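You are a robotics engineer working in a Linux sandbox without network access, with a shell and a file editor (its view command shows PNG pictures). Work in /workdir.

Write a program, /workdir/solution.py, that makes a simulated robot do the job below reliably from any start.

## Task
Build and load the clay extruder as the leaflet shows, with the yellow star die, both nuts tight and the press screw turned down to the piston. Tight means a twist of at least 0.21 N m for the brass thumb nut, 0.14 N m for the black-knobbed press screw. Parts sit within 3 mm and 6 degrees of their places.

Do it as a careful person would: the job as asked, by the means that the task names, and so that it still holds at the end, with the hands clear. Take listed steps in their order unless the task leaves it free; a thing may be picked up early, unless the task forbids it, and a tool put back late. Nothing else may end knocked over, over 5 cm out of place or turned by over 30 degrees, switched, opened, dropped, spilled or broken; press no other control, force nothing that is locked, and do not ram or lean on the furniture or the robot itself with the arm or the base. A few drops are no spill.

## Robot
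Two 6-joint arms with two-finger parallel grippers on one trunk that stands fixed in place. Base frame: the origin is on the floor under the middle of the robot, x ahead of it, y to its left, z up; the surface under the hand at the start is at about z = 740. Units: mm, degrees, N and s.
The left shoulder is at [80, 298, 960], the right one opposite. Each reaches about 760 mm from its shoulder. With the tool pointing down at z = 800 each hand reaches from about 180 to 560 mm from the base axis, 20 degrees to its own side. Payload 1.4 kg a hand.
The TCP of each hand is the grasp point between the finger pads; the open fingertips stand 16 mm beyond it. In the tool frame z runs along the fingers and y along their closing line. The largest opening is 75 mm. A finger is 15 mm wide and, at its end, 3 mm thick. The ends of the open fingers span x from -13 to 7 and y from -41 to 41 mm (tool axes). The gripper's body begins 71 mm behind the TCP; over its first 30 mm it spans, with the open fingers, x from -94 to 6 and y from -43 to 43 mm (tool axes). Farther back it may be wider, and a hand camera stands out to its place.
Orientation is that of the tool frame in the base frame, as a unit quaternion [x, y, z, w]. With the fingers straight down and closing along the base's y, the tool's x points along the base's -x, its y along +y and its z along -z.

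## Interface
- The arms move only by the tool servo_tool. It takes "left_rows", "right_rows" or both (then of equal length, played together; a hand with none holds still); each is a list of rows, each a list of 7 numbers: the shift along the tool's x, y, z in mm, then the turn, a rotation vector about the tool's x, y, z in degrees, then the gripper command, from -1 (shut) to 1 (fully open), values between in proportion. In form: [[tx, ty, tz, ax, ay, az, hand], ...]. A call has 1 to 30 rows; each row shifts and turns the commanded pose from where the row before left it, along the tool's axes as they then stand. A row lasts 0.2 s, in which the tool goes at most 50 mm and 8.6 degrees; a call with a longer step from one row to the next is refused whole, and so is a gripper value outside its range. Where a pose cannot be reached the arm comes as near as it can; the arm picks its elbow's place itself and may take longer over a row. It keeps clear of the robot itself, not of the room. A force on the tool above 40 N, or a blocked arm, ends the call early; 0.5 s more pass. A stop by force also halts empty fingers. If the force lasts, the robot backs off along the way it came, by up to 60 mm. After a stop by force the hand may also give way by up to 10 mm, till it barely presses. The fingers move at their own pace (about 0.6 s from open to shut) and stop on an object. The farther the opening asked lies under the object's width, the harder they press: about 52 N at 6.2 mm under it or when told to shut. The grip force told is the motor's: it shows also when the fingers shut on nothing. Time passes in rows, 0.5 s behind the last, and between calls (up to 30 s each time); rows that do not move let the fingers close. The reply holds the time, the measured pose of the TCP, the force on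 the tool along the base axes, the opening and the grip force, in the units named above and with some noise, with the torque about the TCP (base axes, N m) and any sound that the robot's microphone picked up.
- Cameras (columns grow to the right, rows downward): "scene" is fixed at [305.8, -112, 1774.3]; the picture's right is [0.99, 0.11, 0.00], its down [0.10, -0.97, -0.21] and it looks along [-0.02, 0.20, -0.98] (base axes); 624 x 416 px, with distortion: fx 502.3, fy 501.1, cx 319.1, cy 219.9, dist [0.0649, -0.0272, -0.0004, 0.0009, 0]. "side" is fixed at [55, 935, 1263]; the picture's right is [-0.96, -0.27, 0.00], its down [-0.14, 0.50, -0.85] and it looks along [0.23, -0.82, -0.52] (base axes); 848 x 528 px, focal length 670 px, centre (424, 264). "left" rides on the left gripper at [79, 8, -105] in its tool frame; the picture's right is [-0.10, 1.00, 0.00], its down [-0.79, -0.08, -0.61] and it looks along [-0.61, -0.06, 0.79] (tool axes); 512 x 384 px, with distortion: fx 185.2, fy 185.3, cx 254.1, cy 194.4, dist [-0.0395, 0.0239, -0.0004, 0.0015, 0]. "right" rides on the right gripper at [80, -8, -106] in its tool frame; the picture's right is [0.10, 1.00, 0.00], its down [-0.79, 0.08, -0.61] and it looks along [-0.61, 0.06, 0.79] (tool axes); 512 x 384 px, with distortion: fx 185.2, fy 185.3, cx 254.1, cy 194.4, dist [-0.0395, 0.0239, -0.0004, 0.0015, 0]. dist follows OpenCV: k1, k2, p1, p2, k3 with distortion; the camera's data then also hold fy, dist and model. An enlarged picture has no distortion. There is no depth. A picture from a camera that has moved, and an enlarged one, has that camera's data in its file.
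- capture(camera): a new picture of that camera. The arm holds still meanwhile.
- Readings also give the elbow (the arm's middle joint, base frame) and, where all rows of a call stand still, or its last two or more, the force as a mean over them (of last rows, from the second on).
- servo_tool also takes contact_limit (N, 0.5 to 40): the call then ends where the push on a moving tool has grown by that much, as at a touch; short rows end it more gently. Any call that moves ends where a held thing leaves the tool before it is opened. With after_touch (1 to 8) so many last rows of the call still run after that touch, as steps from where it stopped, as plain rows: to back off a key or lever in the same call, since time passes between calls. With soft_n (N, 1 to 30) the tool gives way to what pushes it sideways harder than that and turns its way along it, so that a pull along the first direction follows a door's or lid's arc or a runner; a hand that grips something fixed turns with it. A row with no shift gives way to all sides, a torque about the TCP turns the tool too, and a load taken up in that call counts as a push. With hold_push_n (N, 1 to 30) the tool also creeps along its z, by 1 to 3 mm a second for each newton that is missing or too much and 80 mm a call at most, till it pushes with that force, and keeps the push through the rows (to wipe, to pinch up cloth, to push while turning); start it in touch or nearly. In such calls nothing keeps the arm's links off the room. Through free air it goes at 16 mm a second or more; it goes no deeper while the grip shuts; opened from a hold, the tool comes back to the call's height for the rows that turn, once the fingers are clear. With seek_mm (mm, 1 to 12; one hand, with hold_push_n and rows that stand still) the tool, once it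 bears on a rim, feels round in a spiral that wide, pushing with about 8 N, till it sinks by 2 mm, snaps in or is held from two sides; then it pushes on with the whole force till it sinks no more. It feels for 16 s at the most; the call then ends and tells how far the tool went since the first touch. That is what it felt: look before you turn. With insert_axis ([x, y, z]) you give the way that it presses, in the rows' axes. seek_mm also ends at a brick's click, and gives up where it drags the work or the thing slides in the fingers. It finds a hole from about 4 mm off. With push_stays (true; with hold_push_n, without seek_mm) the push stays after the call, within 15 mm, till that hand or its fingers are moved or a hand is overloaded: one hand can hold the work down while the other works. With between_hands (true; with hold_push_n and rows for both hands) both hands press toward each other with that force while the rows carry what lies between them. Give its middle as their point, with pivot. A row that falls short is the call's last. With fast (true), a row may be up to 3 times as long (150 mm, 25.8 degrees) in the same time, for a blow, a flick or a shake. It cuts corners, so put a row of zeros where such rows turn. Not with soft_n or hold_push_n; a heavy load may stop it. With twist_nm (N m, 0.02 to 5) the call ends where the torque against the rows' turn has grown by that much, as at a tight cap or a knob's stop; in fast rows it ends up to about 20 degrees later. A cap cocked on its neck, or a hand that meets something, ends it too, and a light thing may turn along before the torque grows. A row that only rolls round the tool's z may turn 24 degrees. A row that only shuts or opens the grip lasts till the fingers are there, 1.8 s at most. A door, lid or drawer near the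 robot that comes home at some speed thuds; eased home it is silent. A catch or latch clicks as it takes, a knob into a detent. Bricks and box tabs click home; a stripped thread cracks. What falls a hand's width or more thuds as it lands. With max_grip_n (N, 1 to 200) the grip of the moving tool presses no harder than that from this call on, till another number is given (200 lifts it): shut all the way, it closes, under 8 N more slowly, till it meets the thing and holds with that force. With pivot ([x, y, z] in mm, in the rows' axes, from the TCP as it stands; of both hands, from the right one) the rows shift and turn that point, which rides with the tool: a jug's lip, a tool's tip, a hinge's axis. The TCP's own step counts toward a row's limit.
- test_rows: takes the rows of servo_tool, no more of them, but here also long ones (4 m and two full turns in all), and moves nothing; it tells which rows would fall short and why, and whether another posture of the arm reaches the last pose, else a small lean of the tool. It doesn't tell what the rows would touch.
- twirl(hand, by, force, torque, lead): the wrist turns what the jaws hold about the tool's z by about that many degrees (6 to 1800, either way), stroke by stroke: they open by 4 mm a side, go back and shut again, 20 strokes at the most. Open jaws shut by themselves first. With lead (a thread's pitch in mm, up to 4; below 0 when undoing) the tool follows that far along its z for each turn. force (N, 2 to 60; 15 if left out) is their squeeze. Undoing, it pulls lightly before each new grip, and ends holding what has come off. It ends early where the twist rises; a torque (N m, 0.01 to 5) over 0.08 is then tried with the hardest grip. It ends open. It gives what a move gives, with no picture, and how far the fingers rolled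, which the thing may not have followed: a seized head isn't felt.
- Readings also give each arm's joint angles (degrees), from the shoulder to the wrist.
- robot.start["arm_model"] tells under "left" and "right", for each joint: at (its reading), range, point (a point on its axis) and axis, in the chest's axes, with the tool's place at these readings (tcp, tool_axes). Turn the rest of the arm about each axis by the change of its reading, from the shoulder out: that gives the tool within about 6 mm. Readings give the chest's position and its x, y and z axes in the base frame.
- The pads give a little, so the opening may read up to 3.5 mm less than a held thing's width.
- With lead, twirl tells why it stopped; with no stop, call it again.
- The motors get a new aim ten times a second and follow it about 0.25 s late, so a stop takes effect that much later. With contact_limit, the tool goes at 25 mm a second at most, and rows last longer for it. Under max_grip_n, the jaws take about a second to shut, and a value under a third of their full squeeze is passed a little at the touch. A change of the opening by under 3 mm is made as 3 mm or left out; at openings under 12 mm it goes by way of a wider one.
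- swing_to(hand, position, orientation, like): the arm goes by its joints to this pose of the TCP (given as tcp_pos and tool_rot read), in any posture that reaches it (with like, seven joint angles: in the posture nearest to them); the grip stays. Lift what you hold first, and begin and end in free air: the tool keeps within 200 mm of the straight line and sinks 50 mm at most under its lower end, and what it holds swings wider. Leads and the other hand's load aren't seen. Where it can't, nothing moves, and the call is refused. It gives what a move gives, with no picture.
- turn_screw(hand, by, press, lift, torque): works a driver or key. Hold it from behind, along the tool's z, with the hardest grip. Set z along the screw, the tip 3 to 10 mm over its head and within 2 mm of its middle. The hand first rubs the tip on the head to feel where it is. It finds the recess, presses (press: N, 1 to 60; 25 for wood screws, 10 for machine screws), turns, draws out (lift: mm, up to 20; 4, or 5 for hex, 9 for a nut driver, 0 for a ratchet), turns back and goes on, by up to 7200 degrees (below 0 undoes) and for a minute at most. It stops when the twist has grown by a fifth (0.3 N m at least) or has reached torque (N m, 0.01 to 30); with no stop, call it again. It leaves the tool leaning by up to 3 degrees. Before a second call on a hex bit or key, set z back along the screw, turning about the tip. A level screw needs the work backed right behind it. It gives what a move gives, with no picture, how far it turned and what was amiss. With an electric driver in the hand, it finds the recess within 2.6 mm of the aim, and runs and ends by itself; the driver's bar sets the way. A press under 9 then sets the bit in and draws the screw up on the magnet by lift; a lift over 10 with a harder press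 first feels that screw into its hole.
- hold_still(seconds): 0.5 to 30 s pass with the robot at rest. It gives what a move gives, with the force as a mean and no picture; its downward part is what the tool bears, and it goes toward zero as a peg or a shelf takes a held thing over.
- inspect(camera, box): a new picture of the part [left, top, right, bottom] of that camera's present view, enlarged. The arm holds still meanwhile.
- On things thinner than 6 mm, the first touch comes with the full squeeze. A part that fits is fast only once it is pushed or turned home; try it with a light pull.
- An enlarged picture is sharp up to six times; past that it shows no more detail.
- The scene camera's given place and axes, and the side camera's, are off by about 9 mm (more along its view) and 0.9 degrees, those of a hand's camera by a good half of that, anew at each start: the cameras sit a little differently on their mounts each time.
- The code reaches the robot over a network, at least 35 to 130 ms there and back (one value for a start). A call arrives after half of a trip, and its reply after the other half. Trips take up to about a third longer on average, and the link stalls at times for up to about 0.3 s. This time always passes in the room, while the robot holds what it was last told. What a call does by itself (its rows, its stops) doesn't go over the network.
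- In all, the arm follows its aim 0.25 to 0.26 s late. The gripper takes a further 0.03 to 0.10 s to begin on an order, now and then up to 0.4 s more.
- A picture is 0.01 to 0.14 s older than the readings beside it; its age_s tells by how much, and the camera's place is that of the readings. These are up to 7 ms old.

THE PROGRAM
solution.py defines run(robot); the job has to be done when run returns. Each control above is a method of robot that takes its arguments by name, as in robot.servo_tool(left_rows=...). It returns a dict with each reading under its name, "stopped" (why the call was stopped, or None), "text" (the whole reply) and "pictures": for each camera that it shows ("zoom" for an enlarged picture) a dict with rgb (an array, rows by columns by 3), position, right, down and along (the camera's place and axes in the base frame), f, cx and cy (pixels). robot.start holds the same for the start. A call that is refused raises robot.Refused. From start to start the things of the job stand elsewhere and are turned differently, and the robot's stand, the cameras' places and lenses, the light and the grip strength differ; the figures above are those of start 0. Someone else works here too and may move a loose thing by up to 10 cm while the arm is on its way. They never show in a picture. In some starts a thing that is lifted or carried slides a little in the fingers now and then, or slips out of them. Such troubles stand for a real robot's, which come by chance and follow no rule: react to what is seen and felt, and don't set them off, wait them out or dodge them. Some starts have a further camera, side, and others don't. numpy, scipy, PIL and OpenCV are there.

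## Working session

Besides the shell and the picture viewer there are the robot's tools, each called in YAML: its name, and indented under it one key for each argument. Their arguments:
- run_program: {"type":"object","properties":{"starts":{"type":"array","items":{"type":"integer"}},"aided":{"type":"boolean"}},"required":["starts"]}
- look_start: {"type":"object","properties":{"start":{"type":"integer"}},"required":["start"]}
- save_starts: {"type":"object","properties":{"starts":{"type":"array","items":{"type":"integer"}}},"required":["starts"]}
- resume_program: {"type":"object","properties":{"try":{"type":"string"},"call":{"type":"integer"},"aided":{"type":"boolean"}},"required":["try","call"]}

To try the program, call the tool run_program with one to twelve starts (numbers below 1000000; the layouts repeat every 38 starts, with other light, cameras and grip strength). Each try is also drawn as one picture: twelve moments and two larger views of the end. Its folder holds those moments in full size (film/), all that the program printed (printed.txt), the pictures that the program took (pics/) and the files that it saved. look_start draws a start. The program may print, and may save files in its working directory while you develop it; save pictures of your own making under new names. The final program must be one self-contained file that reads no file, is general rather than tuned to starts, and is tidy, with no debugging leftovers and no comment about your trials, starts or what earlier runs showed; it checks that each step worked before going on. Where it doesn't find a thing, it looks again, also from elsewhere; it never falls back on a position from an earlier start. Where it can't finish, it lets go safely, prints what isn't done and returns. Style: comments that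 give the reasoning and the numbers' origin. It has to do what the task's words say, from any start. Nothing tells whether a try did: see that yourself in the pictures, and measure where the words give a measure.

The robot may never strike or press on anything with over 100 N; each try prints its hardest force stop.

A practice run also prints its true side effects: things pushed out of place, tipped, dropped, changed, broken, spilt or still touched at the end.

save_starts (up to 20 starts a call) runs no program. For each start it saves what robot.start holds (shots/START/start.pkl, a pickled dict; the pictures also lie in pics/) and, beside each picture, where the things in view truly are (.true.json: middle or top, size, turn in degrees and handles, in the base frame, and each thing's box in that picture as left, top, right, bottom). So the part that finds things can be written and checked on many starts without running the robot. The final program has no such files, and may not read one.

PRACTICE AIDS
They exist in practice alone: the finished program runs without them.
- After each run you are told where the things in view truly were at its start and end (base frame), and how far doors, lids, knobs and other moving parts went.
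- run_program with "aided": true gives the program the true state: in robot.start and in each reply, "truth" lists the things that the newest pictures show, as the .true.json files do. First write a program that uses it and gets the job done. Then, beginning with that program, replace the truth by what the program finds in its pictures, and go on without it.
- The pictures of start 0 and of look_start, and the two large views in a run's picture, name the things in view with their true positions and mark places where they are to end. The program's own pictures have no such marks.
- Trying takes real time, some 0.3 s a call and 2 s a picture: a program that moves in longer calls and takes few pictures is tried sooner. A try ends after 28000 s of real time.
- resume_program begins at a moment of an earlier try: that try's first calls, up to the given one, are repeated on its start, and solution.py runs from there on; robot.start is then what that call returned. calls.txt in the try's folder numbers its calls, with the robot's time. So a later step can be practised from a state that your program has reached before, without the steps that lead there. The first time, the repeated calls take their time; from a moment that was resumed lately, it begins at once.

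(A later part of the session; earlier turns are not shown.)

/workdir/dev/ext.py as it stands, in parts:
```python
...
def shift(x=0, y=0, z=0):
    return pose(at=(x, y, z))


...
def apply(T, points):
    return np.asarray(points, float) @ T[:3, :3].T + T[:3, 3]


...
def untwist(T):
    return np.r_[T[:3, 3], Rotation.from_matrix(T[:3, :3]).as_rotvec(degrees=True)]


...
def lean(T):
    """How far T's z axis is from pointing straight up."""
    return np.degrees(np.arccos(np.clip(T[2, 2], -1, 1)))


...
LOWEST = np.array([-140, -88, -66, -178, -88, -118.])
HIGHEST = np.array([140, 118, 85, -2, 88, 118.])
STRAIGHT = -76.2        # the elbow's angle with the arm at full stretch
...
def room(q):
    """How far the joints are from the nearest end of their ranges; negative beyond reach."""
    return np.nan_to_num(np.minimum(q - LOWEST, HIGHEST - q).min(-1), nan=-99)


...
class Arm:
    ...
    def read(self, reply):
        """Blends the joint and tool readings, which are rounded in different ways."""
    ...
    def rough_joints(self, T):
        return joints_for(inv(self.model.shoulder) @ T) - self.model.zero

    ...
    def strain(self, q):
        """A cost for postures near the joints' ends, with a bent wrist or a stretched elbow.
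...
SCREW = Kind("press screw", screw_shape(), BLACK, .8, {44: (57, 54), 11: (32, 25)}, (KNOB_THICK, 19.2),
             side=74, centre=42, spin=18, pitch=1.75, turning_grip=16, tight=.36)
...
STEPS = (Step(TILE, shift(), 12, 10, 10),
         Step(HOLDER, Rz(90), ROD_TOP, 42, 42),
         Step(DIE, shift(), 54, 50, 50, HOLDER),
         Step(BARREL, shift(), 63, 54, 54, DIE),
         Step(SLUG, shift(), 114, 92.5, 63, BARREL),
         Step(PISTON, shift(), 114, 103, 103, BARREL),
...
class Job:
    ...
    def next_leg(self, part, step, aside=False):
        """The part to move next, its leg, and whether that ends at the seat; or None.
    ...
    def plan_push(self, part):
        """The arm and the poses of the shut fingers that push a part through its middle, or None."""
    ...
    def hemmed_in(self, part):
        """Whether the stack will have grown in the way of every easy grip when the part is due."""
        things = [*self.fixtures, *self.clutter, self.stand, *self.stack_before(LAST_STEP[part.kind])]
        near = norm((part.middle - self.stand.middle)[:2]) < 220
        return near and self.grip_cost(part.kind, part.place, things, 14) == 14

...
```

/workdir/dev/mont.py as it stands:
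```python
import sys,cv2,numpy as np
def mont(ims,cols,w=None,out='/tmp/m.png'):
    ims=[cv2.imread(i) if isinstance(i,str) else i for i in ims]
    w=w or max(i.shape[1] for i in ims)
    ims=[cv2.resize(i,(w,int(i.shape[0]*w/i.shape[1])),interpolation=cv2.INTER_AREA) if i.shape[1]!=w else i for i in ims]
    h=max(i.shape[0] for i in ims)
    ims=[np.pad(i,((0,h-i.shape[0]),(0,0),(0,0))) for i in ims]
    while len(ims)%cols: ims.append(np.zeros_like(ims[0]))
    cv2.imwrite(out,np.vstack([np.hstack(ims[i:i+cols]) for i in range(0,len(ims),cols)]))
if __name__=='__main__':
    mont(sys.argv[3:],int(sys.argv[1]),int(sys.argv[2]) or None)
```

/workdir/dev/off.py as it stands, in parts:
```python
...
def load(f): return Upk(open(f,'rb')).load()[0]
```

```bash
cd /workdir; cat src/60_plan.py; sed -n 1,200p src/50_parts.py
```

```text
# ------------------------------------------------------------------- planning

HOVER = 45      # the hand waits this far above a grip, which leaves the fingertips above any part
SHALLOW = 4.5   # a seat less deep than this is within the error of the hand's height
RIM = 4.5       # so far beside its seat, a part is sure to land on the rim
STROKE = 120    # one turn of the hand; it is a multiple of the knob's 60 degrees and keeps off the joints' ends


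def gap(arm, q, things, width=None, held=None, enough=30):
    """The room round the arm, and the thing in its hand (tool's frame), at these readings."""
    frames, width = arm.model.shoulder @ links(q + arm.model.zero), arm.width if width is None else width
    balls = arm_balls(frames, width)
    # The robot keeps clear of itself by its readings, wherever the hand truly is.
    enough = clearance(arm_balls(SHOULDERS[arm.name] @ links(q), width), [BODY], enough)
    if held:
        skin = apply(frames[6] @ held.place, held.shape.skin)
        balls = np.vstack([balls, np.c_[skin, np.zeros(len(skin))]])
    return clearance(balls, things, enough)


class Site:
    """All ways in which one arm can hold a part at a place and lift it straight up by rise.

    Costs start as those of the posture alone; the slow test for room is added
    only for the grips that come into question.
    """

    def __init__(self, arm, kind, place, rise, things, play=7, slant=60, steepest=61, turns=0):
        """The fingers are open by play beyond the part's width. A tilt of the tool by slant costs 1; beyond
        61 degrees the hand's back strikes the table. The hand must also be free for so many turns of 15 degrees."""
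        self.arm, self.kind, self.rise, self.things = arm, kind, rise, things
        self.widths, self.turns = kind.widths + play, np.arange(turns + 1)
        self.tools = kind.alike(place)[None] @ kind.grips[:, None]
        self.low, high = (arm.rough_joints(shift(z=z) @ self.tools) for z in (0, rise))
        self.costs = np.mean([np.roll(arm.strain(self.low) + arm.strain(high), k, 1) for k in self.turns], 0) / 2
        tilts = np.degrees(np.arccos(np.clip(-self.tools[..., 2, 2], -1, 1)))
        self.costs += np.where(tilts < steepest, (tilts / slant) ** 2, np.inf)
        # A load makes a stretched arm trail by over 30 mm, at which the robot takes itself for blocked.
        self.costs += (kind.weight * (norm((place - arm.model.shoulder)[:2, 3]) / 1000) ** 2 / 1.1) ** 6
        for tool in arm.failures:       # a pose like one that has failed is tried only if the others are worse
            change = (self.tools - tool)[..., :3, :]
            self.costs += 4 * ((norm(norm(change[..., :3])) < .5) & (norm(change[..., 3]) < 25))
        self.tested = np.zeros(self.costs.shape, bool)

    def test(self, grip, k):
        low, width = self.low[grip, k], self.widths[grip]
        least = 10
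        if gap(self.arm, low, [GROUND], width) < 1:
            least = 0
        for q in self.low[grip, k - self.turns[1:]]:
            least = min(least, gap(self.arm, q, self.things, width, enough=10))
        for share in np.linspace(0, 1, 2 + int(self.rise / 35)):
            if least > 1:
                q = self.arm.rough_joints(shift(z=share * self.rise) @ self.tools[grip, k])
                least = min(least, gap(self.arm, q, self.things, width, enough=10))
        self.costs[grip, k] += ((10 - least) / 4) ** 2 if least > 1 else np.inf
        self.tested[grip, k] = True


Leg = namedtuple("Leg", "cost arm grip start end")


def best_leg(start, end, limit=np.inf):
    """The cheapest grip that serves at both sites, or None if none costs less than the limit."""
    while start.arm is end.arm:
        totals = start.kind.grip_costs + start.costs.min(1) + end.costs.min(1)
        grip = totals.argmin()
        if totals[grip] >= limit:
            return None
        ends = [(site, site.costs[grip].argmin()) for site in (start, end)]
        untested = [(site, k) for site, k in ends if not site.tested[grip, k]]
        if not untested:
            return Leg(totals[grip], start.arm, grip, *(site.tools[grip, k] for site, k in ends))
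        untested[0][0].test(grip, untested[0][1])


def best_stroke(site, grips, steps):
    """The grip and first heading with which the arm most easily turns a part by steps of 15 degrees."""
    runs = (np.arange(24)[:, None] - np.arange(steps + 1)) % 24
    while True:
        totals = site.kind.grip_costs[grips, None] + 2 * site.costs[grips][:, runs].mean(-1)
        row, first = np.unravel_index(totals.argmin(), totals.shape)
        if totals[row, first] == np.inf:
            return None
        untested = [k for k in runs[first] if not site.tested[grips[row], k]]
        if not untested:
            return totals[row, first], grips[row], 15 * first
        site.test(grips[row], untested[0])


class Poke:
    """Stands in for a kind of part at a site where the shut fingertips only push, slanted to any side."""

    grips = np.array([Ry(tilt) @ Rz(roll) @ DOWN @ shift(z=-FINGER_Z[-1])
                      for tilt in range(0, 61, 15) for roll in range(0, 360, 30)])
    widths, weight = np.zeros(len(grips)), 0
    alike = staticmethod(lambda place: place @ NUT.turns)


class Held:
    """Stands in for a kind of part whose only grip is the one that it is in."""

    def __init__(self, part, width):
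        self.grips, self.widths = inv(part.place)[None], np.array([width])
        self.weight, self.alike = part.kind.weight, part.kind.alike


def best_attitude(sites):
    """The cost and the tool poses of the easiest attitude that serves at all the sites, or None."""
    while True:
        totals = sum(site.costs for site in sites) / len(sites)
        at = np.unravel_index(totals.argmin(), totals.shape)
        if totals[at] == np.inf:
            return None
        untested = [site for site in sites if not site.tested[at]]
        if not untested:
            return totals[at], [site.tools[at] for site in sites]
        untested[0].test(*at)


def free_path(arm, goal, things, held=None, margin=20):
    """Waypoints to the goal that keep the margin, or near the ends what room the ends have."""
    ends = np.array([arm.q, goal])
    gaps = np.array([gap(arm, q, things, held=held) for q in ends])

    def clear(a, b):
        line = np.linspace(a, b, int(abs(b - a).max() / 1.5) + 2)
        for q in line[np.random.default_rng(0).permutation(len(line))]:
            needed = min(margin, (gaps - 2 + .7 * abs(q - ends).max(1)).min())
            if gap(arm, q, things, held=held, enough=margin) < needed:
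                return False
        return True

    if clear(*ends):
        return [goal]
    # Leaning the upper arm back and raising the forearm takes the hand up and in.
    lifts = [size * np.array(way) for size in (0, 4, 8, 13, 20, 30, 45)
             for way in ((0, -1, 0, 1, 0, 0), (0, -1, 1, 0, 0, 0), (0, -.3, -.7, 1, 0, 0), (0, -1, 0, 0, 0, 0))][3:]
    lifts += list(np.random.default_rng(0).normal(size=(24, 6)) * (6, 15, 15, 15, 10, 10))
    vias = [[q + lift for lift in lifts if room(q + lift) > 1 and clear(q, q + lift)] for q in ends]
    pairs = [(a, b) for a in vias[0] for b in vias[1]]
    for a, b in sorted(pairs, key=lambda pair: norm(pair - ends).sum()):
        if clear(a, b):
            return [a, b, goal]
    raise Setback("no free way was found")


# ------------------------------------------------------------------ the parts

class Kind:
    """A kind of part: its shape, which has its origin in the middle of its foot, and how to grip it.

    holds       for each width that the fingers may close on, along y: the heights that their tips
                may reach down to, which leave the part's lower end free for what it goes into
    ends        the width between its end faces, and how far from its axis the pads take those
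    offsets     how far along x from its middle it may be gripped
    alike       in how many turns about its axis it looks the same; two_ended, also end for end
    side        its lean when tipped over
    centre      the height of its centre of mass, if that isn't in the middle of its bulk
    spin        the doubt about its turn round its axis, where that shows in a picture
    squeeze     the grip (N) that carries it; turning_grip, the one that runs it down its thread
    tight       the reading of Arm.twist_on (N m) at which it counts as tight. That may be a third
                too high and scatters by 0.03, so it is set to over twice what the task asks
    """

    def __init__(self, name, shape, colour, weight, holds, ends=None, offsets=(0,), alike=24, two_ended=False,
                 side=90, centre=None, spin=.1, squeeze=200, pitch=0, turning_grip=0, tight=0):
        self.name, self.shape, self.colour, self.weight, self.squeeze = name, shape, colour, weight, squeeze
        self.width, self.round, self.two_ended = max(holds), alike == 24, two_ended
        self.turns, self.side, self.spin = np.array([Rz(360 / alike * k) for k in range(alike)]), Rx(side), spin
        self.pitch, self.turning_grip, self.tight = pitch, turning_grip, tight
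        self.head = shape.solids[0].middle      # the middle of its bulk
        self.centre = self.head if centre is None else np.array([0, 0, centre])     # of its mass
        pads = []
        for (width, tips), tilt, x in product(holds.items(), np.arange(-120, 121, 7.5), offsets):
            # A tilt lets a corner of the fingertips dip lower.
            corner = np.radians(min(abs(tilt), 45))
            dip = (FINGER_Z[-1] - PADS[2]) * np.cos(corner) + FINGER_FRONT * np.sin(corner)
            for rank, tip in enumerate(tips):
                at, cost = shift(x, 0, tip + dip) @ Ry(-tilt) @ DOWN, rank + abs(x) / (2 if self.round else 20)
                pads.append((at, width, cost))
                if not two_ended and abs(tilt) <= 60:       # for a part that lies upside down
                    below = self.flipped(np.eye(4)) @ at if width == self.width else at @ DOWN
                    pads.append((below, width, cost + 2))
        if ends:
            pads += [(shift(0, ends[1], self.head[2]) @ Rx(90) @ Rz(yaw), ends[0], 5) for yaw in (0, 180)]
        grips = []
        for at, width, cost in pads:
            tool, hand = at @ shift(z=-PADS[2]), hand_balls(round(width) + 6)
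            if ((shape.distance(apply(tool, hand[:, :3])) - hand[:, 3]).min() > 2.2
                    and shape.distance(apply(at, [(0, 0, 2)]))[0] < 1):
                grips.append((tool, width, cost))
        self.grips, self.widths, self.grip_costs = map(np.array, zip(*grips))

    @cached_property
    def lies(self):
        """Ways in which the part may lie, some 20 degrees apart."""
        yaws = [0] if self.round else range(0, 360 // len(self.turns), 20)
        flat = [np.eye(4)] if self.two_ended else [np.eye(4), Rx(180)]
        return ([Rz(yaw) @ T for T in flat for yaw in yaws]
                + [Rz(yaw) @ self.side for yaw in range(0, 180 if self.two_ended else 360, 22)])

    def lies_like(self, place):
        """The ways of lying that could be mistaken for this one from afar."""
        axes = pose(place[:3, :3])
        ways = [axes] if self.two_ended else [axes, axes @ Rx(180)]
        return ways + [T for T in self.lies if self.round and lean(T) % 180 < 1 and norm(T[2] - axes[2]) > .1]

    def rests(self, tipped):
        """The ways in which a part that now leans so far may be laid down on its way to being upright."""
        flat = [Rz(yaw) for yaw in range(0, 1 if self.round else 180, 45)]
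        rests = [] if self is SCREW else list(flat)
        if self.round and tipped > 45:
            rests += [Rz(yaw) @ self.side for yaw in range(0, 180 if self.two_ended else 360, 45)]
        if tipped > 135 and not self.two_ended:
            rests += [T @ Rx(180) for T in flat]
        if tipped > 135 and self in (HOLDER, YOKE):     # a bar is turned over by way of its end
            rests += [Rz(yaw) @ Ry(90) for yaw in range(0, 360, 45)]
        return rests

    @cached_property
    def inside(self):
        """Points all through the part's bulk."""
        bulk = self.shape.solids[0]
        points = np.random.default_rng(0).uniform(bulk.low, bulk.high, (300, 3))
        return points[np.all([bulk.distance(points) < -1, *(h.distance(points) > 1 for h in self.shape.holes)], 0)]

    @cached_property
    def disc(self):
        """Level offsets from the part's middle that stay on the part."""
        a = np.arange(24) * np.pi / 12
        return self.width * np.c_[np.cos(a), np.sin(a), 0 * a] * np.tile([.15, .3, .45], 8)[:, None]

    def flipped(self, place):
        """The place with the part's bulk turned end for end."""
        return place @ shift(z=2 * self.head[2]) @ Rx(180)

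    def alike(self, place):
        """All poses that come to the same as this one. Those of a tipped round part begin with its y level."""
        ends = [T for T in (place, self.flipped(place)) if lean(T) < 135] if self.two_ended else [place]
        if self.round and 8 < lean(place) < 172:
            ends = [T @ Rz(np.degrees(np.arctan2(-T[2, 1], -T[2, 0]))) for T in ends]
        return np.vstack([T @ self.turns for T in ends])


# A colour is a list of ranges of the three numbers in Survey.colours, measured in all kinds of
# light. Glare bleaches brass and clay, the piston's top is glossy, and steel mirrors anything.
ANY = [((-9, -9, -9), (9, 9, 9))]
PALE, DULL = [((-.15, -.15, -.22), (.17, .15, 9))], [((-.15, -.15, -9), (.17, .15, .1))]
BLACK = [((-.15, -.15, -9), (.25, .15, -.47))]
YELLOW, RED = [((-.12, -9, -.15), (.14, -.04, 9))], [((.12, -.18, -.5), (9, .15, 9))]
BRASS = [((-.1, -9, -9), (.45, -.45, 9)), ((-.1, -9, .17), (.15, .03, 9))]
TERRACOTTA = [((.28, -.55, -.7), (.8, -.12, 9)), ((.1, -.55, .14), (.8, -.12, 9))]

# Weights (N) follow from size and material, and pitches from the travel in a number of turns.
KNOB_THICK = 14.3
TILE = Kind("white tile", tile_shape(), PALE, 1, {50: (4.5,)}, alike=4, two_ended=True)
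HOLDER = Kind("die holder", holder_shape(), PALE, 2.3, {58: (2.2,)}, offsets=range(-48, 29, 4), alike=2)
DIE = Kind("yellow star die", puck_shape(23, 13, 1, 1), YELLOW, .4, {46: (6.2,)}, (13, 14), two_ended=True)
BARREL = Kind("barrel", barrel_shape(), ANY, 1.5, {55: (35, 44)}, (60, 22))
SLUG = Kind("clay slug", puck_shape(19, 40, 2.4, 2.7), TERRACOTTA, 1, {38: (24,)}, (40, 4), two_ended=True,
            squeeze=15)
PISTON = Kind("piston", puck_shape(19.3, 24, 1.3, 1.4), DULL, .4, {38.6: (13.5,)}, (24, 4), two_ended=True)
SPACER = Kind("spacer", spacer_shape(), ANY, .9, {15.6: (48, 57)}, offsets=(0, 3, -3), two_ended=True)
YOKE = Kind("yoke", yoke_shape(), RED, 4, {36: (2,)}, offsets=(0, -20, 20), alike=2)
NUT = Kind("thumb nut", nut_shape(), BRASS, .7, {29: (5, 2, -1, 7.5)}, (10, 15),
           pitch=1.25, turning_grip=30, tight=.48)
SCREW = Kind("press screw", screw_shape(), BLACK, .8, {44: (57, 54), 11: (32, 25)}, (KNOB_THICK, 19.2),
             side=74, centre=42, spin=18, pitch=1.75, turning_grip=16, tight=.36)
SCREW.grip_costs[SCREW.widths == KNOB_THICK] += 10      # the knob's faces leave the pads only its rim

# The leaflet's steps. The heights follow from the parts' sizes: where a part's foot
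# meets what it goes into or onto, where it is let go, and where it ends.
# Some go into a part that has play of its own, which is then measured, too.
Step = namedtuple("Step", "kind spot entry release seat into", defaults=[None])
STEPS = (Step(TILE, shift(), 12, 10, 10),
         Step(HOLDER, Rz(90), ROD_TOP, 42, 42),
         Step(DIE, shift(), 54, 50, 50, HOLDER),
         Step(BARREL, shift(), 63, 54, 54, DIE),
         Step(SLUG, shift(), 114, 92.5, 63, BARREL),
         Step(PISTON, shift(), 114, 103, 103, BARREL),
         *(Step(SPACER, shift(y=y), ROD_TOP, 54, 54) for y in RODS),
         Step(YOKE, Rz(90), ROD_TOP, 128, 128),
         *(Step(NUT, shift(y=y), ROD_TOP, 145.3, 138) for y in RODS),
         Step(SCREW, shift(), 143, 137.6, 127, YOKE))
LAST_STEP = {step.kind: step for step in STEPS}


class Part(Thing):
    """A perched part lies on what is built; a rejected one has been seen there, but not in its seat."""

    rejected = False

    def __init__(self, kind, place, perched=False):
        super().__init__(kind.shape, place)
        self.kind, self.perched = kind, perched


def floor_under(points, stand):
    """The height of the table, the board or the stand's plate under each point."""
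    floor = TABLE
    for box, at in ((BOARD, np.eye(4)), (STAND.solids[0], stand.place)):
        off = abs((points - apply(at, box.middle)) @ at[:3, :2]) - (box.high - box.low)[:2] / 2
        inside = -np.maximum(off[..., 0], off[..., 1])
        # A step counts in full from 2.5 mm inside, since a part may lean against its side.
        floor = floor + (box.high[2] - box.low[2]) * np.clip(inside / 2.5, 0, 1)
    return floor


def settled(kind, place, stand, slack=.1):
    """The place after the part has tipped about its centre of mass till it can sink no further.
    It stays as it is while that centre lies less than the slack beyond its support."""
    centre = apply(place, kind.centre)
    axes = place[:3, :3]
    tips = np.array([(0, 0, 0, x, y, 0) for x in (0, -1, 1) for y in (0, -1, 1)])
    for size in (4, 1, .25):
        for _ in range(12):
            tried = twist(size * tips)[:, :3, :3] @ axes
            skin = (kind.shape.skin[::2] - kind.centre) @ tried.transpose(0, 2, 1) + centre
            lifts = (floor_under(skin, stand) - skin[..., 2]).max(1)
            least = (lifts + slack * np.radians(size * norm(tips))).argmin()
            axes = tried[least]
            if least == 0:
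                break
    return pose(axes, centre - axes @ kind.centre + (0, 0, lifts[least]))


def uneven(kind, place, stand):
    """Whether a part that lies about there may reach across a step of the floor."""
    skin = apply(place, kind.shape.skin[::5])
    return np.ptp(floor_under(skin + np.array([(4, 4, 0), (-4, -4, 0)])[:, None], stand)) > 1


def resting_doubt(kind, place, along, up, tilt, yaw):
    """The doubt about a part that lies on something, from sigmas in level axes through its bulk."""
    level = inv(place) @ shift(*apply(place, kind.head))
    cov = carried(spread(along, along, up, tilt, tilt, yaw), level) + spread(.05, .05)
    if kind.round:
        cov[5], cov[:, 5], cov[5, 5] = 0, 0, kind.spin ** 2
    return cov


def held_doubt(kind, place, slide=0, swing=0):
    """The doubt about a part at a place in the tool's frame, if it may have slid and swung between the pads."""
    pads = inv(place) @ shift(*PADS)
    cov = carried(spread(.4, 1, .4, .7, 1.5, .8) + spread(slide, 0, slide, 0, swing, 0), pads)
```

```bash
cd /workdir; cat runs/050_start59/printed.txt | head -20; sed -n 76,86p runs/050_start59/calls.txt | cut -c1-260; cat src/40_arm.py | sed -n 95,354p
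```

```text
Setback with the white tile: a pose is out of reach.
Setback with the thumb nut: the thumb nut does not get tight.
Setback with the press screw: no hand gets at the press screw.
Setback with the press screw: no hand gets at the press screw.
Setback with the press screw: no hand gets at the press screw.
Setback with the press screw: no hand gets at the press screw.
Setback with the press screw: no hand gets at the press screw.
Setback with the press screw: no hand gets at the press screw.
Setback with the press screw: no hand gets at the press screw.
Setback with the press screw: no hand gets at the press screw.
Setback with the press screw: no hand gets at the press screw.
Setback with the press screw: no hand gets at the press screw.
Not done: press screw
76 92.9 s inspect
77 93.0 s inspect
78 99.0 s servo_tool
79 99.1 s inspect
80 106.0 s servo_tool
81 106.1 s inspect
82 108.0 s servo_tool
83 109.3 s servo_tool
84 110.5 s servo_tool
85 115.8 s servo_tool
86 115.9 s inspect

    def frames(self, q, trail):
        return self.shoulder @ links(q + self.error(q, trail))

    def camera(self, q, trail):
        """The camera's pose, and its twist for a unit of each value."""
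        frames = self.frames(q, trail)
        camera = frames[6] @ self.mount
        joints = jacobian_at(frames, camera)
        return camera, np.hstack([joints, joints * weight_torques(links(q)), joints * trail,
                                  adjoint(inv(camera) @ self.shoulder), np.eye(6)])

    def learn(self, q, trail, camera, information):
        """Adds a measured camera pose and solves again, distrusting those that disagree."""
        information = information @ np.linalg.inv(np.eye(6) + self.REST @ information)
        self.records.append((q, trail, camera, information))
        for attempt in range(3):
            total = np.diag(self.SIGMA ** -2.)
            pull = total @ (self.USUAL - self.values)
            for q, trail, camera, information in self.records:
                model, slopes = self.camera(q, trail)
                miss = untwist(inv(model) @ camera)
                weight = 1 / (1 + (miss @ information @ miss) / 30) if attempt else 1
                total += weight * slopes.T @ information @ slopes
                pull += weight * slopes.T @ information @ miss
            self.cov = np.linalg.inv(total)
            self.values = self.values + self.cov @ pull
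            self.update()


class Arm:
    """One arm, steered by its joint readings so that the true tool gets where it should."""

    # How far (degrees) friction leaves each joint behind its command, as measured in free air.
    FRICTION = np.array([.2, .65, .45, .5, .45, .45])
    STIFFNESS = np.array([80, 80, 80, 10, 10, 10])      # N m a radian, measured under a known weight

    def __init__(self, robot, name):
        self.robot, self.name = robot, name
        self.read(robot.start)
        self.command, self.opening, self.held = self.q.copy(), 75., None
        read_tool = SHOULDERS[name] @ links(self.q)[6]
        mount = inv(read_tool) @ camera_place(robot.start["pictures"][name])
        self.model = Calibration(SHOULDERS[name], mount)
        self.lag = np.array([-self.FRICTION, self.FRICTION])    # after a move down, and up
        self.failures = []      # tool poses at which something went wrong

    def read(self, reply):
        """Blends the joint and tool readings, which are rounded in different ways."""
        self.reply = {key[len(self.name) + 1:]: v for key, v in reply.items() if key.startswith(self.name)}
        j, side = self.reply["joint angles"], 1 if self.name == "left" else -1
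        q = np.array([-side * j[0], j[1], j[3] - 90, j[4] - 90, side * (j[5] - 90), side * j[6]])
        frames = SHOULDERS[self.name] @ links(q)
        tool = pose(Rotation.from_quat(self.reply["tool_rot"]).as_matrix(), self.reply["tcp_pos"])
        noise = np.repeat([.1, .06], 3)
        slopes = jacobian_at(frames, frames[6]) / noise[:, None]
        miss = untwist(inv(frames[6]) @ tool) / noise
        self.q = q + np.linalg.solve(slopes.T @ slopes + np.eye(6) / .04 ** 2, slopes.T @ miss)

    @property
    def width(self):
        return self.reply["grip_width"]

    def grips(self, width):
        """Whether the shut fingers hold something that wide. The pads give by up to
        3.5 mm, and a fingertip may bear on the hub of a nut or knob."""
        return -3.5 < self.width - width < 5

    @property
    def trail(self):
        return self.q - self.command

    @property
    def tool(self):
        return self.model.frames(self.q, self.trail)[6]

    def rough_joints(self, T):
        return joints_for(inv(self.model.shoulder) @ T) - self.model.zero

    def joints(self, T):
        """The readings at which the true tool is at T."""
        q = self.rough_joints(T)
        if room(q) < -3:
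            raise Setback("a pose is out of reach")
        return q + self.model.zero - self.model.error(q, self.trail)

    def behind(self, T, length):
        """The pose T drawn back along the fingers, by that length or as far as the arm reaches."""
        while length > 0 and room(self.rough_joints(T @ shift(z=-length))) < 3:
            length -= 3
        return T @ shift(z=-length)

    def strain(self, q):
        """A cost for postures near the joints' ends, with a bent wrist or a stretched elbow.

        Pictures show that a nearly stretched elbow is straighter than it reads, by about the
        wrist's zero error over the sine of its bend. Under 13 degrees the arm sways and falls short.
        """
        bend = q[..., 2] - STRAIGHT
        bend = bend - max(self.model.zero[3], 0) / np.sin(np.radians(bend))
        cost = (np.maximum(15 - room(q), 0) / 6) ** 2 + (q[..., 4] / 45) ** 2 + (q[..., 5] / 120) ** 2
        return np.where((room(q) > 4) & (bend > 13), cost + (np.maximum(46 - bend, 0) / 17) ** 2, np.inf)

    def send(self, commands, **options):
        """Plays one row for each set of joint commands."""
        grip = float(np.clip(self.opening / 37.5 - 1, -1, 1))
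        for first in range(0, len(commands), 30):
            batch = np.clip(commands[first:first + 30], LOWEST + .3, HIGHEST - .3)
            tools = [links(q)[6] for q in (self.command, *batch)]
            rows = [[*map(float, untwist(inv(a) @ b)), grip] for a, b in zip(tools, tools[1:])]
            try:
                reply = self.robot.servo_tool(**{self.name + "_rows": rows}, **options)
            except self.robot.Refused as refusal:
                raise Setback(f"a move was refused: {refusal}") from None
            self.read(reply)
            self.command = np.array(batch[-1])
            if reply["stopped"]:
                self.command, self.lag = self.q.copy(), self.lag - self.lag.mean(0)
                if "left the tool" in reply["stopped"]:
                    self.held = None
                raise Setback(f"the {self.name} arm was stopped: {reply['stopped']}")
            if "out of reach" in reply["text"]:
                return self.restart()

    def restart(self):
        """Rows go on from the robot's own command, which is unknown once it has cut a move short.
        A swing to where the hand already is makes it known again."""
        self.command, self.lag = self.q.copy(), self.lag - self.lag.mean(0)
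        with suppress(self.robot.Refused):
            self.read(self.robot.swing_to(hand=self.name, position=self.reply["tcp_pos"],
                                          orientation=self.reply["tool_rot"], like=self.reply["joint angles"]))

    def bend(self, q, force, at):
        """How far the command must lead for a force at a point given in the tool's frame."""
        frames = self.model.shoulder @ links(q)
        slopes = jacobian_at(frames, pose(at=apply(frames[6], at)))[:3]
        return np.degrees(np.degrees(slopes.T @ force) / 1000 / self.STIFFNESS)

    def lead(self, q, step):
        """The command that ends a step of the joints at q, against friction and the load.

        Every move comes with a tremor of some tenths of a degree. A joint that is to
        stay is commanded to the middle of its friction band, where that can't shift it.
        """
        share = np.clip(step / .3, -1, 1) * np.where(abs(step) > 1, 1, .85)
        command = q + self.lag.mean(0) + share * (self.lag[1] - self.lag[0]) / 2
        if self.held:
            command += self.bend(q, (0, 0, self.held.kind.weight), self.held.middle)
        return command

    def follow(self, waypoints, pace=35, push=0, **options):
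        """Goes through the waypoints (readings) at a pace in mm a row, eased in and out."""
        steps = np.diff([self.q, *waypoints], axis=0)
        path = [self.command] + [self.lead(q, step) + self.bend(q, (0, 0, -push), PADS)
                                 for q, step in zip(waypoints, steps)]
        fine = np.vstack([np.linspace(a, b, int(abs(b - a).max() / 2) + 1, endpoint=False)
                          for a, b in zip(path, path[1:])] + [path[-1]])
        tools = [links(q)[6] for q in fine]
        moves = np.array([untwist(inv(a) @ b) for a, b in zip(tools, tools[1:])])
        effort = np.maximum(norm(moves[:, :3]) / pace, norm(moves[:, 3:]) / np.clip(pace / 2, 3, 7))
        done = np.r_[0, np.cumsum(effort + 1e-9)]
        n = int(np.ceil(done[-1] + min(2, 2 * done[-1])))
        speed = np.minimum(np.minimum(np.arange(n), np.arange(n)[::-1]) + 1, 3)
        at = np.cumsum(speed) / speed.sum() * done[-1]
        commands = list(np.transpose([np.interp(at, done, column) for column in fine.T]))
        # The robot takes itself for blocked if a call ends with the tool 30 mm from its command.
        # With a load, the lead against friction is therefore taken back once the arm has arrived.
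        if self.held and norm((links(path[-1]) - links(waypoints[-1]))[6, :3, 3]) > 20:
            commands += [path[-1], path[-1], self.lead(waypoints[-1], np.zeros(6))]
        self.send(commands, **options)

    def go(self, goal, pace=35):
        """One move through free air, from which the joints' present friction is learnt."""
        step = goal - self.q
        self.follow([goal], pace)
        short, far = np.clip(goal - self.q, -1, 1), abs(step) > 1
        self.lag += short * np.where(far, np.where([step < 0, step > 0], .55, .15), .25)
        band = np.clip((self.lag[1] - self.lag[0]) / 2, .4 * self.FRICTION, 2 * self.FRICTION)
        self.lag = np.clip(self.lag.mean(0), -2, 2) + [-band, band]
        say('   BLOCKED goal', goal, 'q', self.q, 'command', self.command, 'lag', self.lag.ravel()) if norm((links(goal) - links(self.q))[6, :3, 3]) > 16 else 0
        if norm((links(goal) - links(self.q))[6, :3, 3]) > 16:
            raise Setback(f"something is in the {self.name} hand's way")

    def axes_at(self, T):
        """Level axes at T, with x along the arm's reach, in which direction it is least exact."""
        way = (T - self.model.shoulder)[:2, 3]
        return shift(*T[:3, 3]) @ Rz(np.degrees(np.arctan2(way[1], way[0])))

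    def settle(self, T, within, point=np.eye(4), tries=6):
        """Corrects until the point (a pose in the tool's frame) is where T puts it: within
        so much along the reach, across it and in height, and turned by less than a degree."""
        scale = 1 / np.r_[within, 1.5, 1.5, 1]
        for attempt in range(tries + 1):
            here = self.axes_at(self.tool @ point)
            miss = untwist(inv(here) @ T @ inv(self.tool) @ here) * scale
            if norm(miss) < 1 or attempt == tries:
                break
            goal = self.joints(T)
            if norm(miss / scale) < 6:
                slopes = jacobian_at(self.model.frames(self.q, self.trail), here)
                goal = self.q + fewest_steps(slopes * scale[:, None], miss)
            self.go(goal, pace=12)
        say('    settled', attempt, miss / scale)
        return norm(miss) < 1

    def bear(self, T, force, at, rows=3):
        """Moves in touch with something: to T, pushing with the force at a point of the tool's frame."""
        goal = self.joints(T)
        command = self.lead(goal, goal - self.q) + self.bend(goal, force, at)
        self.send(np.linspace(self.command, command, rows + 1)[1:])

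    def twist_on(self, point, step):
        """The clockwise torque (N m) that the hand puts on an upright axis through the point.

        The joints are springs, so their lag tells it more finely than the force reading.
        """
        slopes = jacobian_at(self.model.frames(self.q, self.trail), pose(at=point))
        slopes[:3] = np.degrees(slopes[:3]) / 1000
        lag = np.radians(self.lead(self.q, step) - self.command)
        compliance = slopes.T / self.STIFFNESS[:, None] / np.radians(.3)
        prior = np.diag(np.array([3, 3, 3, .08, .08, 2]) ** -2.)
        return np.linalg.solve(compliance.T @ compliance + prior, compliance.T @ lag / np.radians(.3))

    def relax(self):
        """Takes away what push is left, so that the hand stays put when it lets go."""
        self.send(np.linspace(self.command, self.q + self.lag.mean(0), 3)[1:])

    def grip(self, opening, **options):
        self.opening = opening
        self.send([self.command], **options)

    def look(self, hiders, *regions):
        """Pictures of the regions, each some points or None for the whole view, once the arm is at rest."""
        for _ in range(4):
            camera, slopes = self.model.camera(self.q, self.trail)
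            views = [zoom(self.robot, self.name, r if r is None else apply(inv(camera), r)) for r in regions]
            last_read = SHOULDERS[self.name] @ links(self.q)[6] @ self.model.given_mount
            say('    drift', untwist(inv(last_read) @ views[-1].place)) if norm(untwist(inv(last_read) @ views[-1].place)[:3]) > .5 else 0
            if norm((views[-1].place - last_read)[:3, 3]) < 1:
                break
            self.read(self.robot.hold_still(seconds=.5))
        doubt = 3 * (slopes @ self.model.cov @ slopes.T + self.model.REST)
        return Sight(views, camera, doubt, [*hiders, Thing(finger_shape(round(self.width)), self.tool)])


def fewest_steps(slopes, miss):
    """Joint steps that remove most of a miss. Each joint that moves stops a little
    off (the sigmas below, in degrees), so only those worth that risk take part."""
    risk = norm(slopes.T * np.array([.08, .2, .25, .2, .12, .15])[:, None]) ** 2
    best, least = np.zeros(6), np.inf
    for subset in range(1, 64):
        used = np.array([subset >> j & 1 for j in range(6)], bool)
        A = slopes[:, used]
        step = np.linalg.solve(A.T @ A + np.diag(risk[used]), A.T @ miss)
        cost = norm(miss - A @ step) ** 2 + risk[used] @ (1 + step ** 2)
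        if cost < least and abs(step).min() > .06:
            best, least = np.zeros(6), cost
            best[used] = step
    return best
```

```bash
cd /workdir; ls runs/050_start59/pics | tail -30; cat dev/off.py; cat /tmp/tscrew3.py; cat dev/t_run.py; cat dev/t_common.py
```

```text
889_zoom.json
889_zoom.png
894_zoom.json
894_zoom.png
896_zoom.json
896_zoom.png
898_zoom.json
898_zoom.png
900_zoom.json
900_zoom.png
906_zoom.json
906_zoom.png
908_zoom.json
908_zoom.png
910_zoom.json
910_zoom.png
912_zoom.json
912_zoom.png
920_zoom.json
920_zoom.png
922_zoom.json
922_zoom.png
924_zoom.json
924_zoom.png
926_zoom.json
926_zoom.png
934_zoom.json
934_zoom.png
936_zoom.json
936_zoom.png
import sys;sys.path.insert(0,'/workdir/dev');sys.path.insert(0,'/workdir')
exec(open('/workdir/dev/ext.py').read());exec(open('/workdir/dev/t_common.py').read());NAMES = {'tile': TILE, 'holder': HOLDER, 'star': DIE, 'barrel': BARREL, 'slug': SLUG, 'piston': PISTON, 'spacer': SPACER, 'yoke': YOKE, 'nut': NUT, 'screw': SCREW}
from mont import mont
def load(f): return Upk(open(f,'rb')).load()[0]
src=open('/workdir/dev/trt.py').read().split("if __name__")[0]
exec(src)
base=SCREW.grip_costs.copy()
for d in sys.argv[1:]:
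  L=open(f'/workdir/runs/{d}/log.txt').read()
  n=re.findall(r'\[(\d+) [^\]]*\] CHECKPOINT prepared',L)[-1]
  for extra in (15,):
    SCREW.grip_costs=base+extra*(SCREW.widths==KNOB_THICK)
    job=load(f'/workdir/runs/{d}/ck_{n}.pkl')
    part=next(p for p in job.loose if p.kind is SCREW); T=part.place
    way=job.next_leg(part,STEPS[-1],True)
    print(d,extra,apply(T,SCREW.head).round(),round(lean(T)),round(np.degrees(np.arctan2(T[1,2],T[0,2]))),(-job.fixtures[1].place[:2,3]).round(),job.hemmed_in(part),way and (way[0].kind.name,way[0].kind.widths[way[1].grip],way[1].cost,way[1].arm.name),flush=True)
    for name,things in (('none',[]),('stand',[job.stand]),('clutter',job.clutter),('loose',[t for t in job.loose if t is not part]),('fix',job.fixtures)):
        print('   ',name,[ (l.arm.name[0],SCREW.widths[l.grip],round(float(l.cost),1),untwist(SCREW.grips[l.grip]@DOWN)[4].round()) for l in (best_leg(s,s,60) for s in job.resting_sites(SCREW,T,things)) if l])
NAMES = {'tile': TILE, 'holder': HOLDER, 'star': DIE, 'barrel': BARREL, 'slug': SLUG, 'piston': PISTON, 'spacer': SPACER, 'yoke': YOKE, 'nut': NUT, 'screw': SCREW}
_Survey = Survey.__init__
def sv_init(self, views, camera, stand):
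    if ROB[0]: pickle.dump(dict(views=[(cv2.imencode('.png', v.rgb)[1], v.f, v.centre) for v in views], camera=camera, stand=stand.place), open(f'sv_{ROB[0].n}.pkl', 'wb'))
    _Survey(self, views, camera, stand)
Survey.__init__ = sv_init
_locate = locate
def locate(sight, kind, spot, lies, stand, on_top=True, **k):
    if on_top:
        keep, SAVEFITS[0] = SAVEFITS[0], False
        try: return _locate(sight, kind, spot, lies, stand, on_top, **k)
        finally: SAVEFITS[0] = keep
    return _locate(sight, kind, spot, lies, stand, on_top, **k)
_carry = Job.carry_out
LAST = 12
def carry(self, number, step):
    if number <= getattr(self, 'done', 0): return True
    if number > LAST: return False
    ok = _carry(self, number, step)
    if ok: self.done = number; checkpoint(self, step.kind.name)
    return ok
Job.carry_out = carry
_run = run
def run(robot):
    job = restore(robot); robot = ROB[0]
    if job is not None:
        Job.__new__ = lambda cls, *a: job; Job.__init__ = lambda s, r: None; Job.prepare = lambda s: None
    try: _run(robot)
    except Exception: say(traceback.format_exc()); print('CRASH')
    say('END')
# ======================================================= dev helpers
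SEEN = set()
import re, pickle, time, os, sys, json, traceback
cv2.setNumThreads(1)
np.set_printoptions(precision=2, suppress=True, linewidth=200)
class Counted:
    def __init__(s, robot, n=0): s.r = robot; s.start = robot.start; s.n = n; s.t = 0; s.last = robot.start; s.Refused = robot.Refused; s.truth = robot.start.get('truth')
    def __getattr__(s, k):
        f = getattr(s.r, k)
        def g(**a):
            out = f(**a); s.n += 1; s.t = out.get('time_s', s.t); s.last = out; s.truth = out.get('truth', s.truth)
            if 'sound' in out['text'].lower() or 'hear' in out['text'].lower(): say('SOUND', [l for l in out['text'].split('\n') if 'sound' in l.lower() or 'hear' in l.lower()])
            for l in out['text'].split('\n'):
                key = re.sub(r'[-\d., ]+', '', l)
                if key not in SEEN and s.n > 20 and ':' not in l[:22] or re.search('short|reach|limit|posture', l): say('   TEXT', l[:200])
                SEEN.add(key)
            return out
        return g
ROB = [None]; T0 = time.time()
LOG = open('log.txt', 'w') if os.path.basename(os.getcwd())[:1].isdigit() else sys.stdout
def say(*a):
    r = ROB[0]
    print(f'[{r.n} {r.t:.0f}s {time.time() - T0:.0f}r]' if r else '', *[round(float(x), 2) if isinstance(x, float) else x for x in a], file=LOG, flush=True)
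NFIT = [0]
_find = Sight.find
def overlay(sight, shape, T, but, text, guess=None):
    ims = []
    for v in sight.views:
        im = v.rgb[..., ::-1].copy()
        for X, col in ((guess, (255, 0, 255)), (T, (0, 255, 0))):
            if X is None: continue
            C = inv(sight.camera) @ X
            for u in v.project(apply(C, sight.visible(shape, C, but)[::1 if X is T else 3, :3])):
                if abs(u).max() < 5000: cv2.circle(im, tuple(np.round(u * 8).astype(int)), 7, col, -1, cv2.LINE_AA, 3)
        ims.append(im)
    im = np.hstack(ims[-2:]); cv2.putText(im, text, (4, 18), 0, .6, (0, 255, 255), 2)
    return im
SAVEFITS = [True]
def find_dbg(self, shape, guess, cov, but=None, wide=False):
    f = _find(self, shape, guess, cov, but, wide)
    if ROB[0] and SAVEFITS[0]:
        os.makedirs('fits', exist_ok=True); NFIT[0] += 1
        name = 'bench' if shape is BENCH else 'stand' if shape is STAND else next((k.name.split()[-1] for k in globals().values() if isinstance(k, Kind) and k.shape is shape), 'other')
        cv2.imwrite(f'fits/{ROB[0].n:04d}_{NFIT[0]}_{name}.jpg', overlay(self, shape, f.pose, but, f'{ROB[0].n} {name} {f.score:.2f} n{f.count}', guess))
        if name not in ('bench',): pickle.dump(dict(n=ROB[0].n, nv=len(self.views), camera=self.camera, doubt=self.doubt, guess=guess, cov=cov, hid=[(h.shape.solids and [(type(s).__name__, vars(s)) for s in h.shape.solids], h.place) for h in self.hiders if h is not but], fit=tuple(f), name=name, views=[(cv2.imencode('.png', v.rgb)[1], v.f, v.centre) for v in self.views[-1:]]), open(f'fits/{ROB[0].n:04d}_{NFIT[0]}_{name}.pkl', 'wb'))
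    return f
Sight.find = find_dbg
_learn = Calibration.learn
def learn_dbg(self, q, trail, camera, information):
    if ROB[0]: say('  cam miss', untwist(inv(self.camera(q, trail)[0] @ inv(self.mount)) @ camera @ inv(self.mount)))
    _learn(self, q, trail, camera, information)
Calibration.learn = learn_dbg
class Pk(pickle.Pickler):
    def persistent_id(s, o):
        if isinstance(o, Counted): return 'robot'
        if isinstance(o, (Kind, Shape, Thing)):
            for k, v in globals().items():
                if v is o: return k
                if isinstance(v, (Kind, Thing)) and v.shape is o: return k + '.shape'
        if isinstance(o, type) and globals().get(o.__name__) is o: return o.__name__
class Upk(pickle.Unpickler):
    def persistent_load(s, k): return ROB[0] if k == 'robot' else eval(k)
def checkpoint(job, tag):
    with open(f'ck_{ROB[0].n}.pkl', 'wb') as f: Pk(f).dump((job, ROB[0].n, ROB[0].start))
    say('CHECKPOINT', tag)
def restore(robot):
    """resume: dev/resume.txt names the checkpoint file"""
    ROB[0] = Counted(robot)
    if robot.start.get('time_s', 1) == 0: return None
    job, n, start = Upk(open(open('/workdir/dev/resume.txt').read().strip(), 'rb')).load()
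    ROB[0].n = n; ROB[0].start = start
    return job

def dump(L):
    """saves the sights of a seek, with the truth, for offline tests"""
    job = L['self']; ss = [dict(views=[(cv2.imencode('.png', v.rgb)[1], v.f, v.centre) for v in s.views], camera=s.camera, doubt=s.doubt, hiders=s.hiders) for s in L['sights']]
    with open(f'seek_{ROB[0].n}.pkl', 'wb') as f: Pk(f).dump((dict(job=job, sights=ss, spots=L['spots'], kind=L['kind'], fits=[tuple(f) for f in L['fits']], truth=ROB[0].truth), ROB[0].n, None))
    return ''
```

View /workdir/runs/050_start59/film.png

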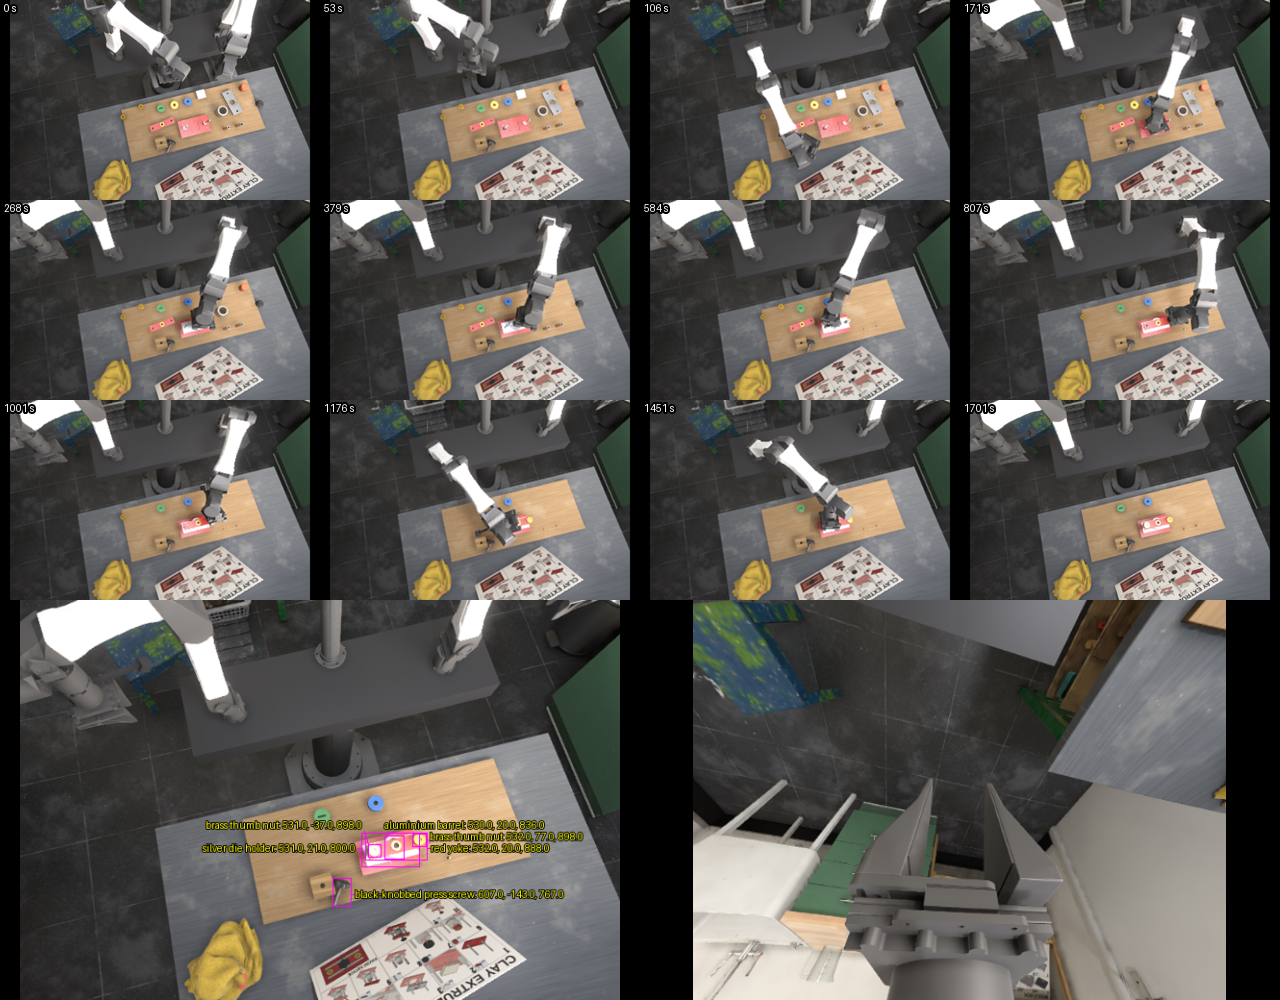

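```bash
cd /workdir; cat > /tmp/t59.py <<'E'
exec(open("/workdir/dev/off.py").read())
job=load('/workdir/runs/050_start59/ck_77.pkl')
part=next(p for p in job.loose if p.kind is SCREW); T=part.place
print(untwist(T), apply(T,SCREW.head), lean(T))
way=job.next_leg(part,STEPS[-1],True)
leg=way[1]; arm=leg.arm
print(leg.cost, arm.name)
for z in (0,1,15,30,45):
    q=arm.rough_joints(shift(z=z)@leg.start); print(z,q,room(q),arm.strain(q))
print(LOWEST,HIGHEST,STRAIGHT)
job=load('/workdir/runs/050_start59/ck_134.pkl')
part=next(p for p in job.loose if p.kind is SCREW); T=part.place
print(untwist(T), apply(T,SCREW.head), lean(T), job.cleared, job.hemmed_in(part))
print(job.next_leg(part,STEPS[-1],True))
print(job.plan_push(part))
print([ (a.name,len(a.failures)) for a in job.arms])
E
python3 /tmp/t59.py
```

```text
[ 102.28 -183.29    5.25   37.36  -81.13 -102.85] [  52.44 -145.37   22.1 ] 74.94764691626224
21.059374484597768 right
0 [  9.59  65.98 -42.92 -39.64  32.23  31.74] 23.08223760599995 1.6359921383726883
1 [  9.59  65.92 -43.03 -39.47  32.23  31.74] 22.968448217208824 1.6515261149409135
15 [  9.58  65.21 -44.84 -36.94  32.23  31.75] 21.16462178812889 1.9149757699574557
30 [  9.57  64.7  -47.26 -34.    32.23  31.76] 18.7391869856287 2.3227689539672856
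45 [  9.57  64.52 -50.33 -30.76  32.23  31.77] 15.673732591592895 2.93517246172918
[-140.  -88.  -66. -178.  -88. -118.] [140. 118.  85.  -2.  88. 118.] -76.2
[ 105.6  -180.44    6.47   31.9   -77.54  -93.05] [  53.47 -146.88   25.48] 72.94694654881772 [<__main__.Kind object at 0x7fbe2dfeca50>, <__main__.Kind object at 0x7fbe2dfeca50>, <__main__.Kind object at 0x7fbe2dfeca50>, <__main__.Kind object at 0x7fbe2dfeca50>] True
None
 PUSH press screw [  71.83 -158.71   18.78] [-25.98  15.     0.  ] -2.64
(<__main__.Arm object at 0x7fbe475a6b10>, [array([[  -0.6 ,    0.64,    0.48,  112.06],
       [   0.68,    0.72,   -0.13, -184.28],
       [  -0.43,    0.25,   -0.87,   33.67],
       [   0.  ,    0.  ,    0.  ,    1.  ]]), array([[  -0.6 ,    0.64,    0.48,  100.8 ],
       [   0.68,    0.72,   -0.13, -177.78],
       [  -0.43,    0.25,   -0.87,   33.67],
       [   0.  ,    0.  ,    0.  ,    1.  ]]), array([[  -0.6 ,    0.64,    0.48,   89.54],
       [   0.68,    0.72,   -0.13, -171.28],
       [  -0.43,    0.25,   -0.87,   33.67],
       [   0.  ,    0.  ,    0.  ,    1.  ]]), array([[  -0.6 ,    0.64,    0.48,   78.28],
       [   0.68,    0.72,   -0.13, -164.78],
       [  -0.43,    0.25,   -0.87,   33.67],
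       [   0.  ,    0.  ,    0.  ,    1.  ]])])
[('left', 0), ('right', 1)]
```

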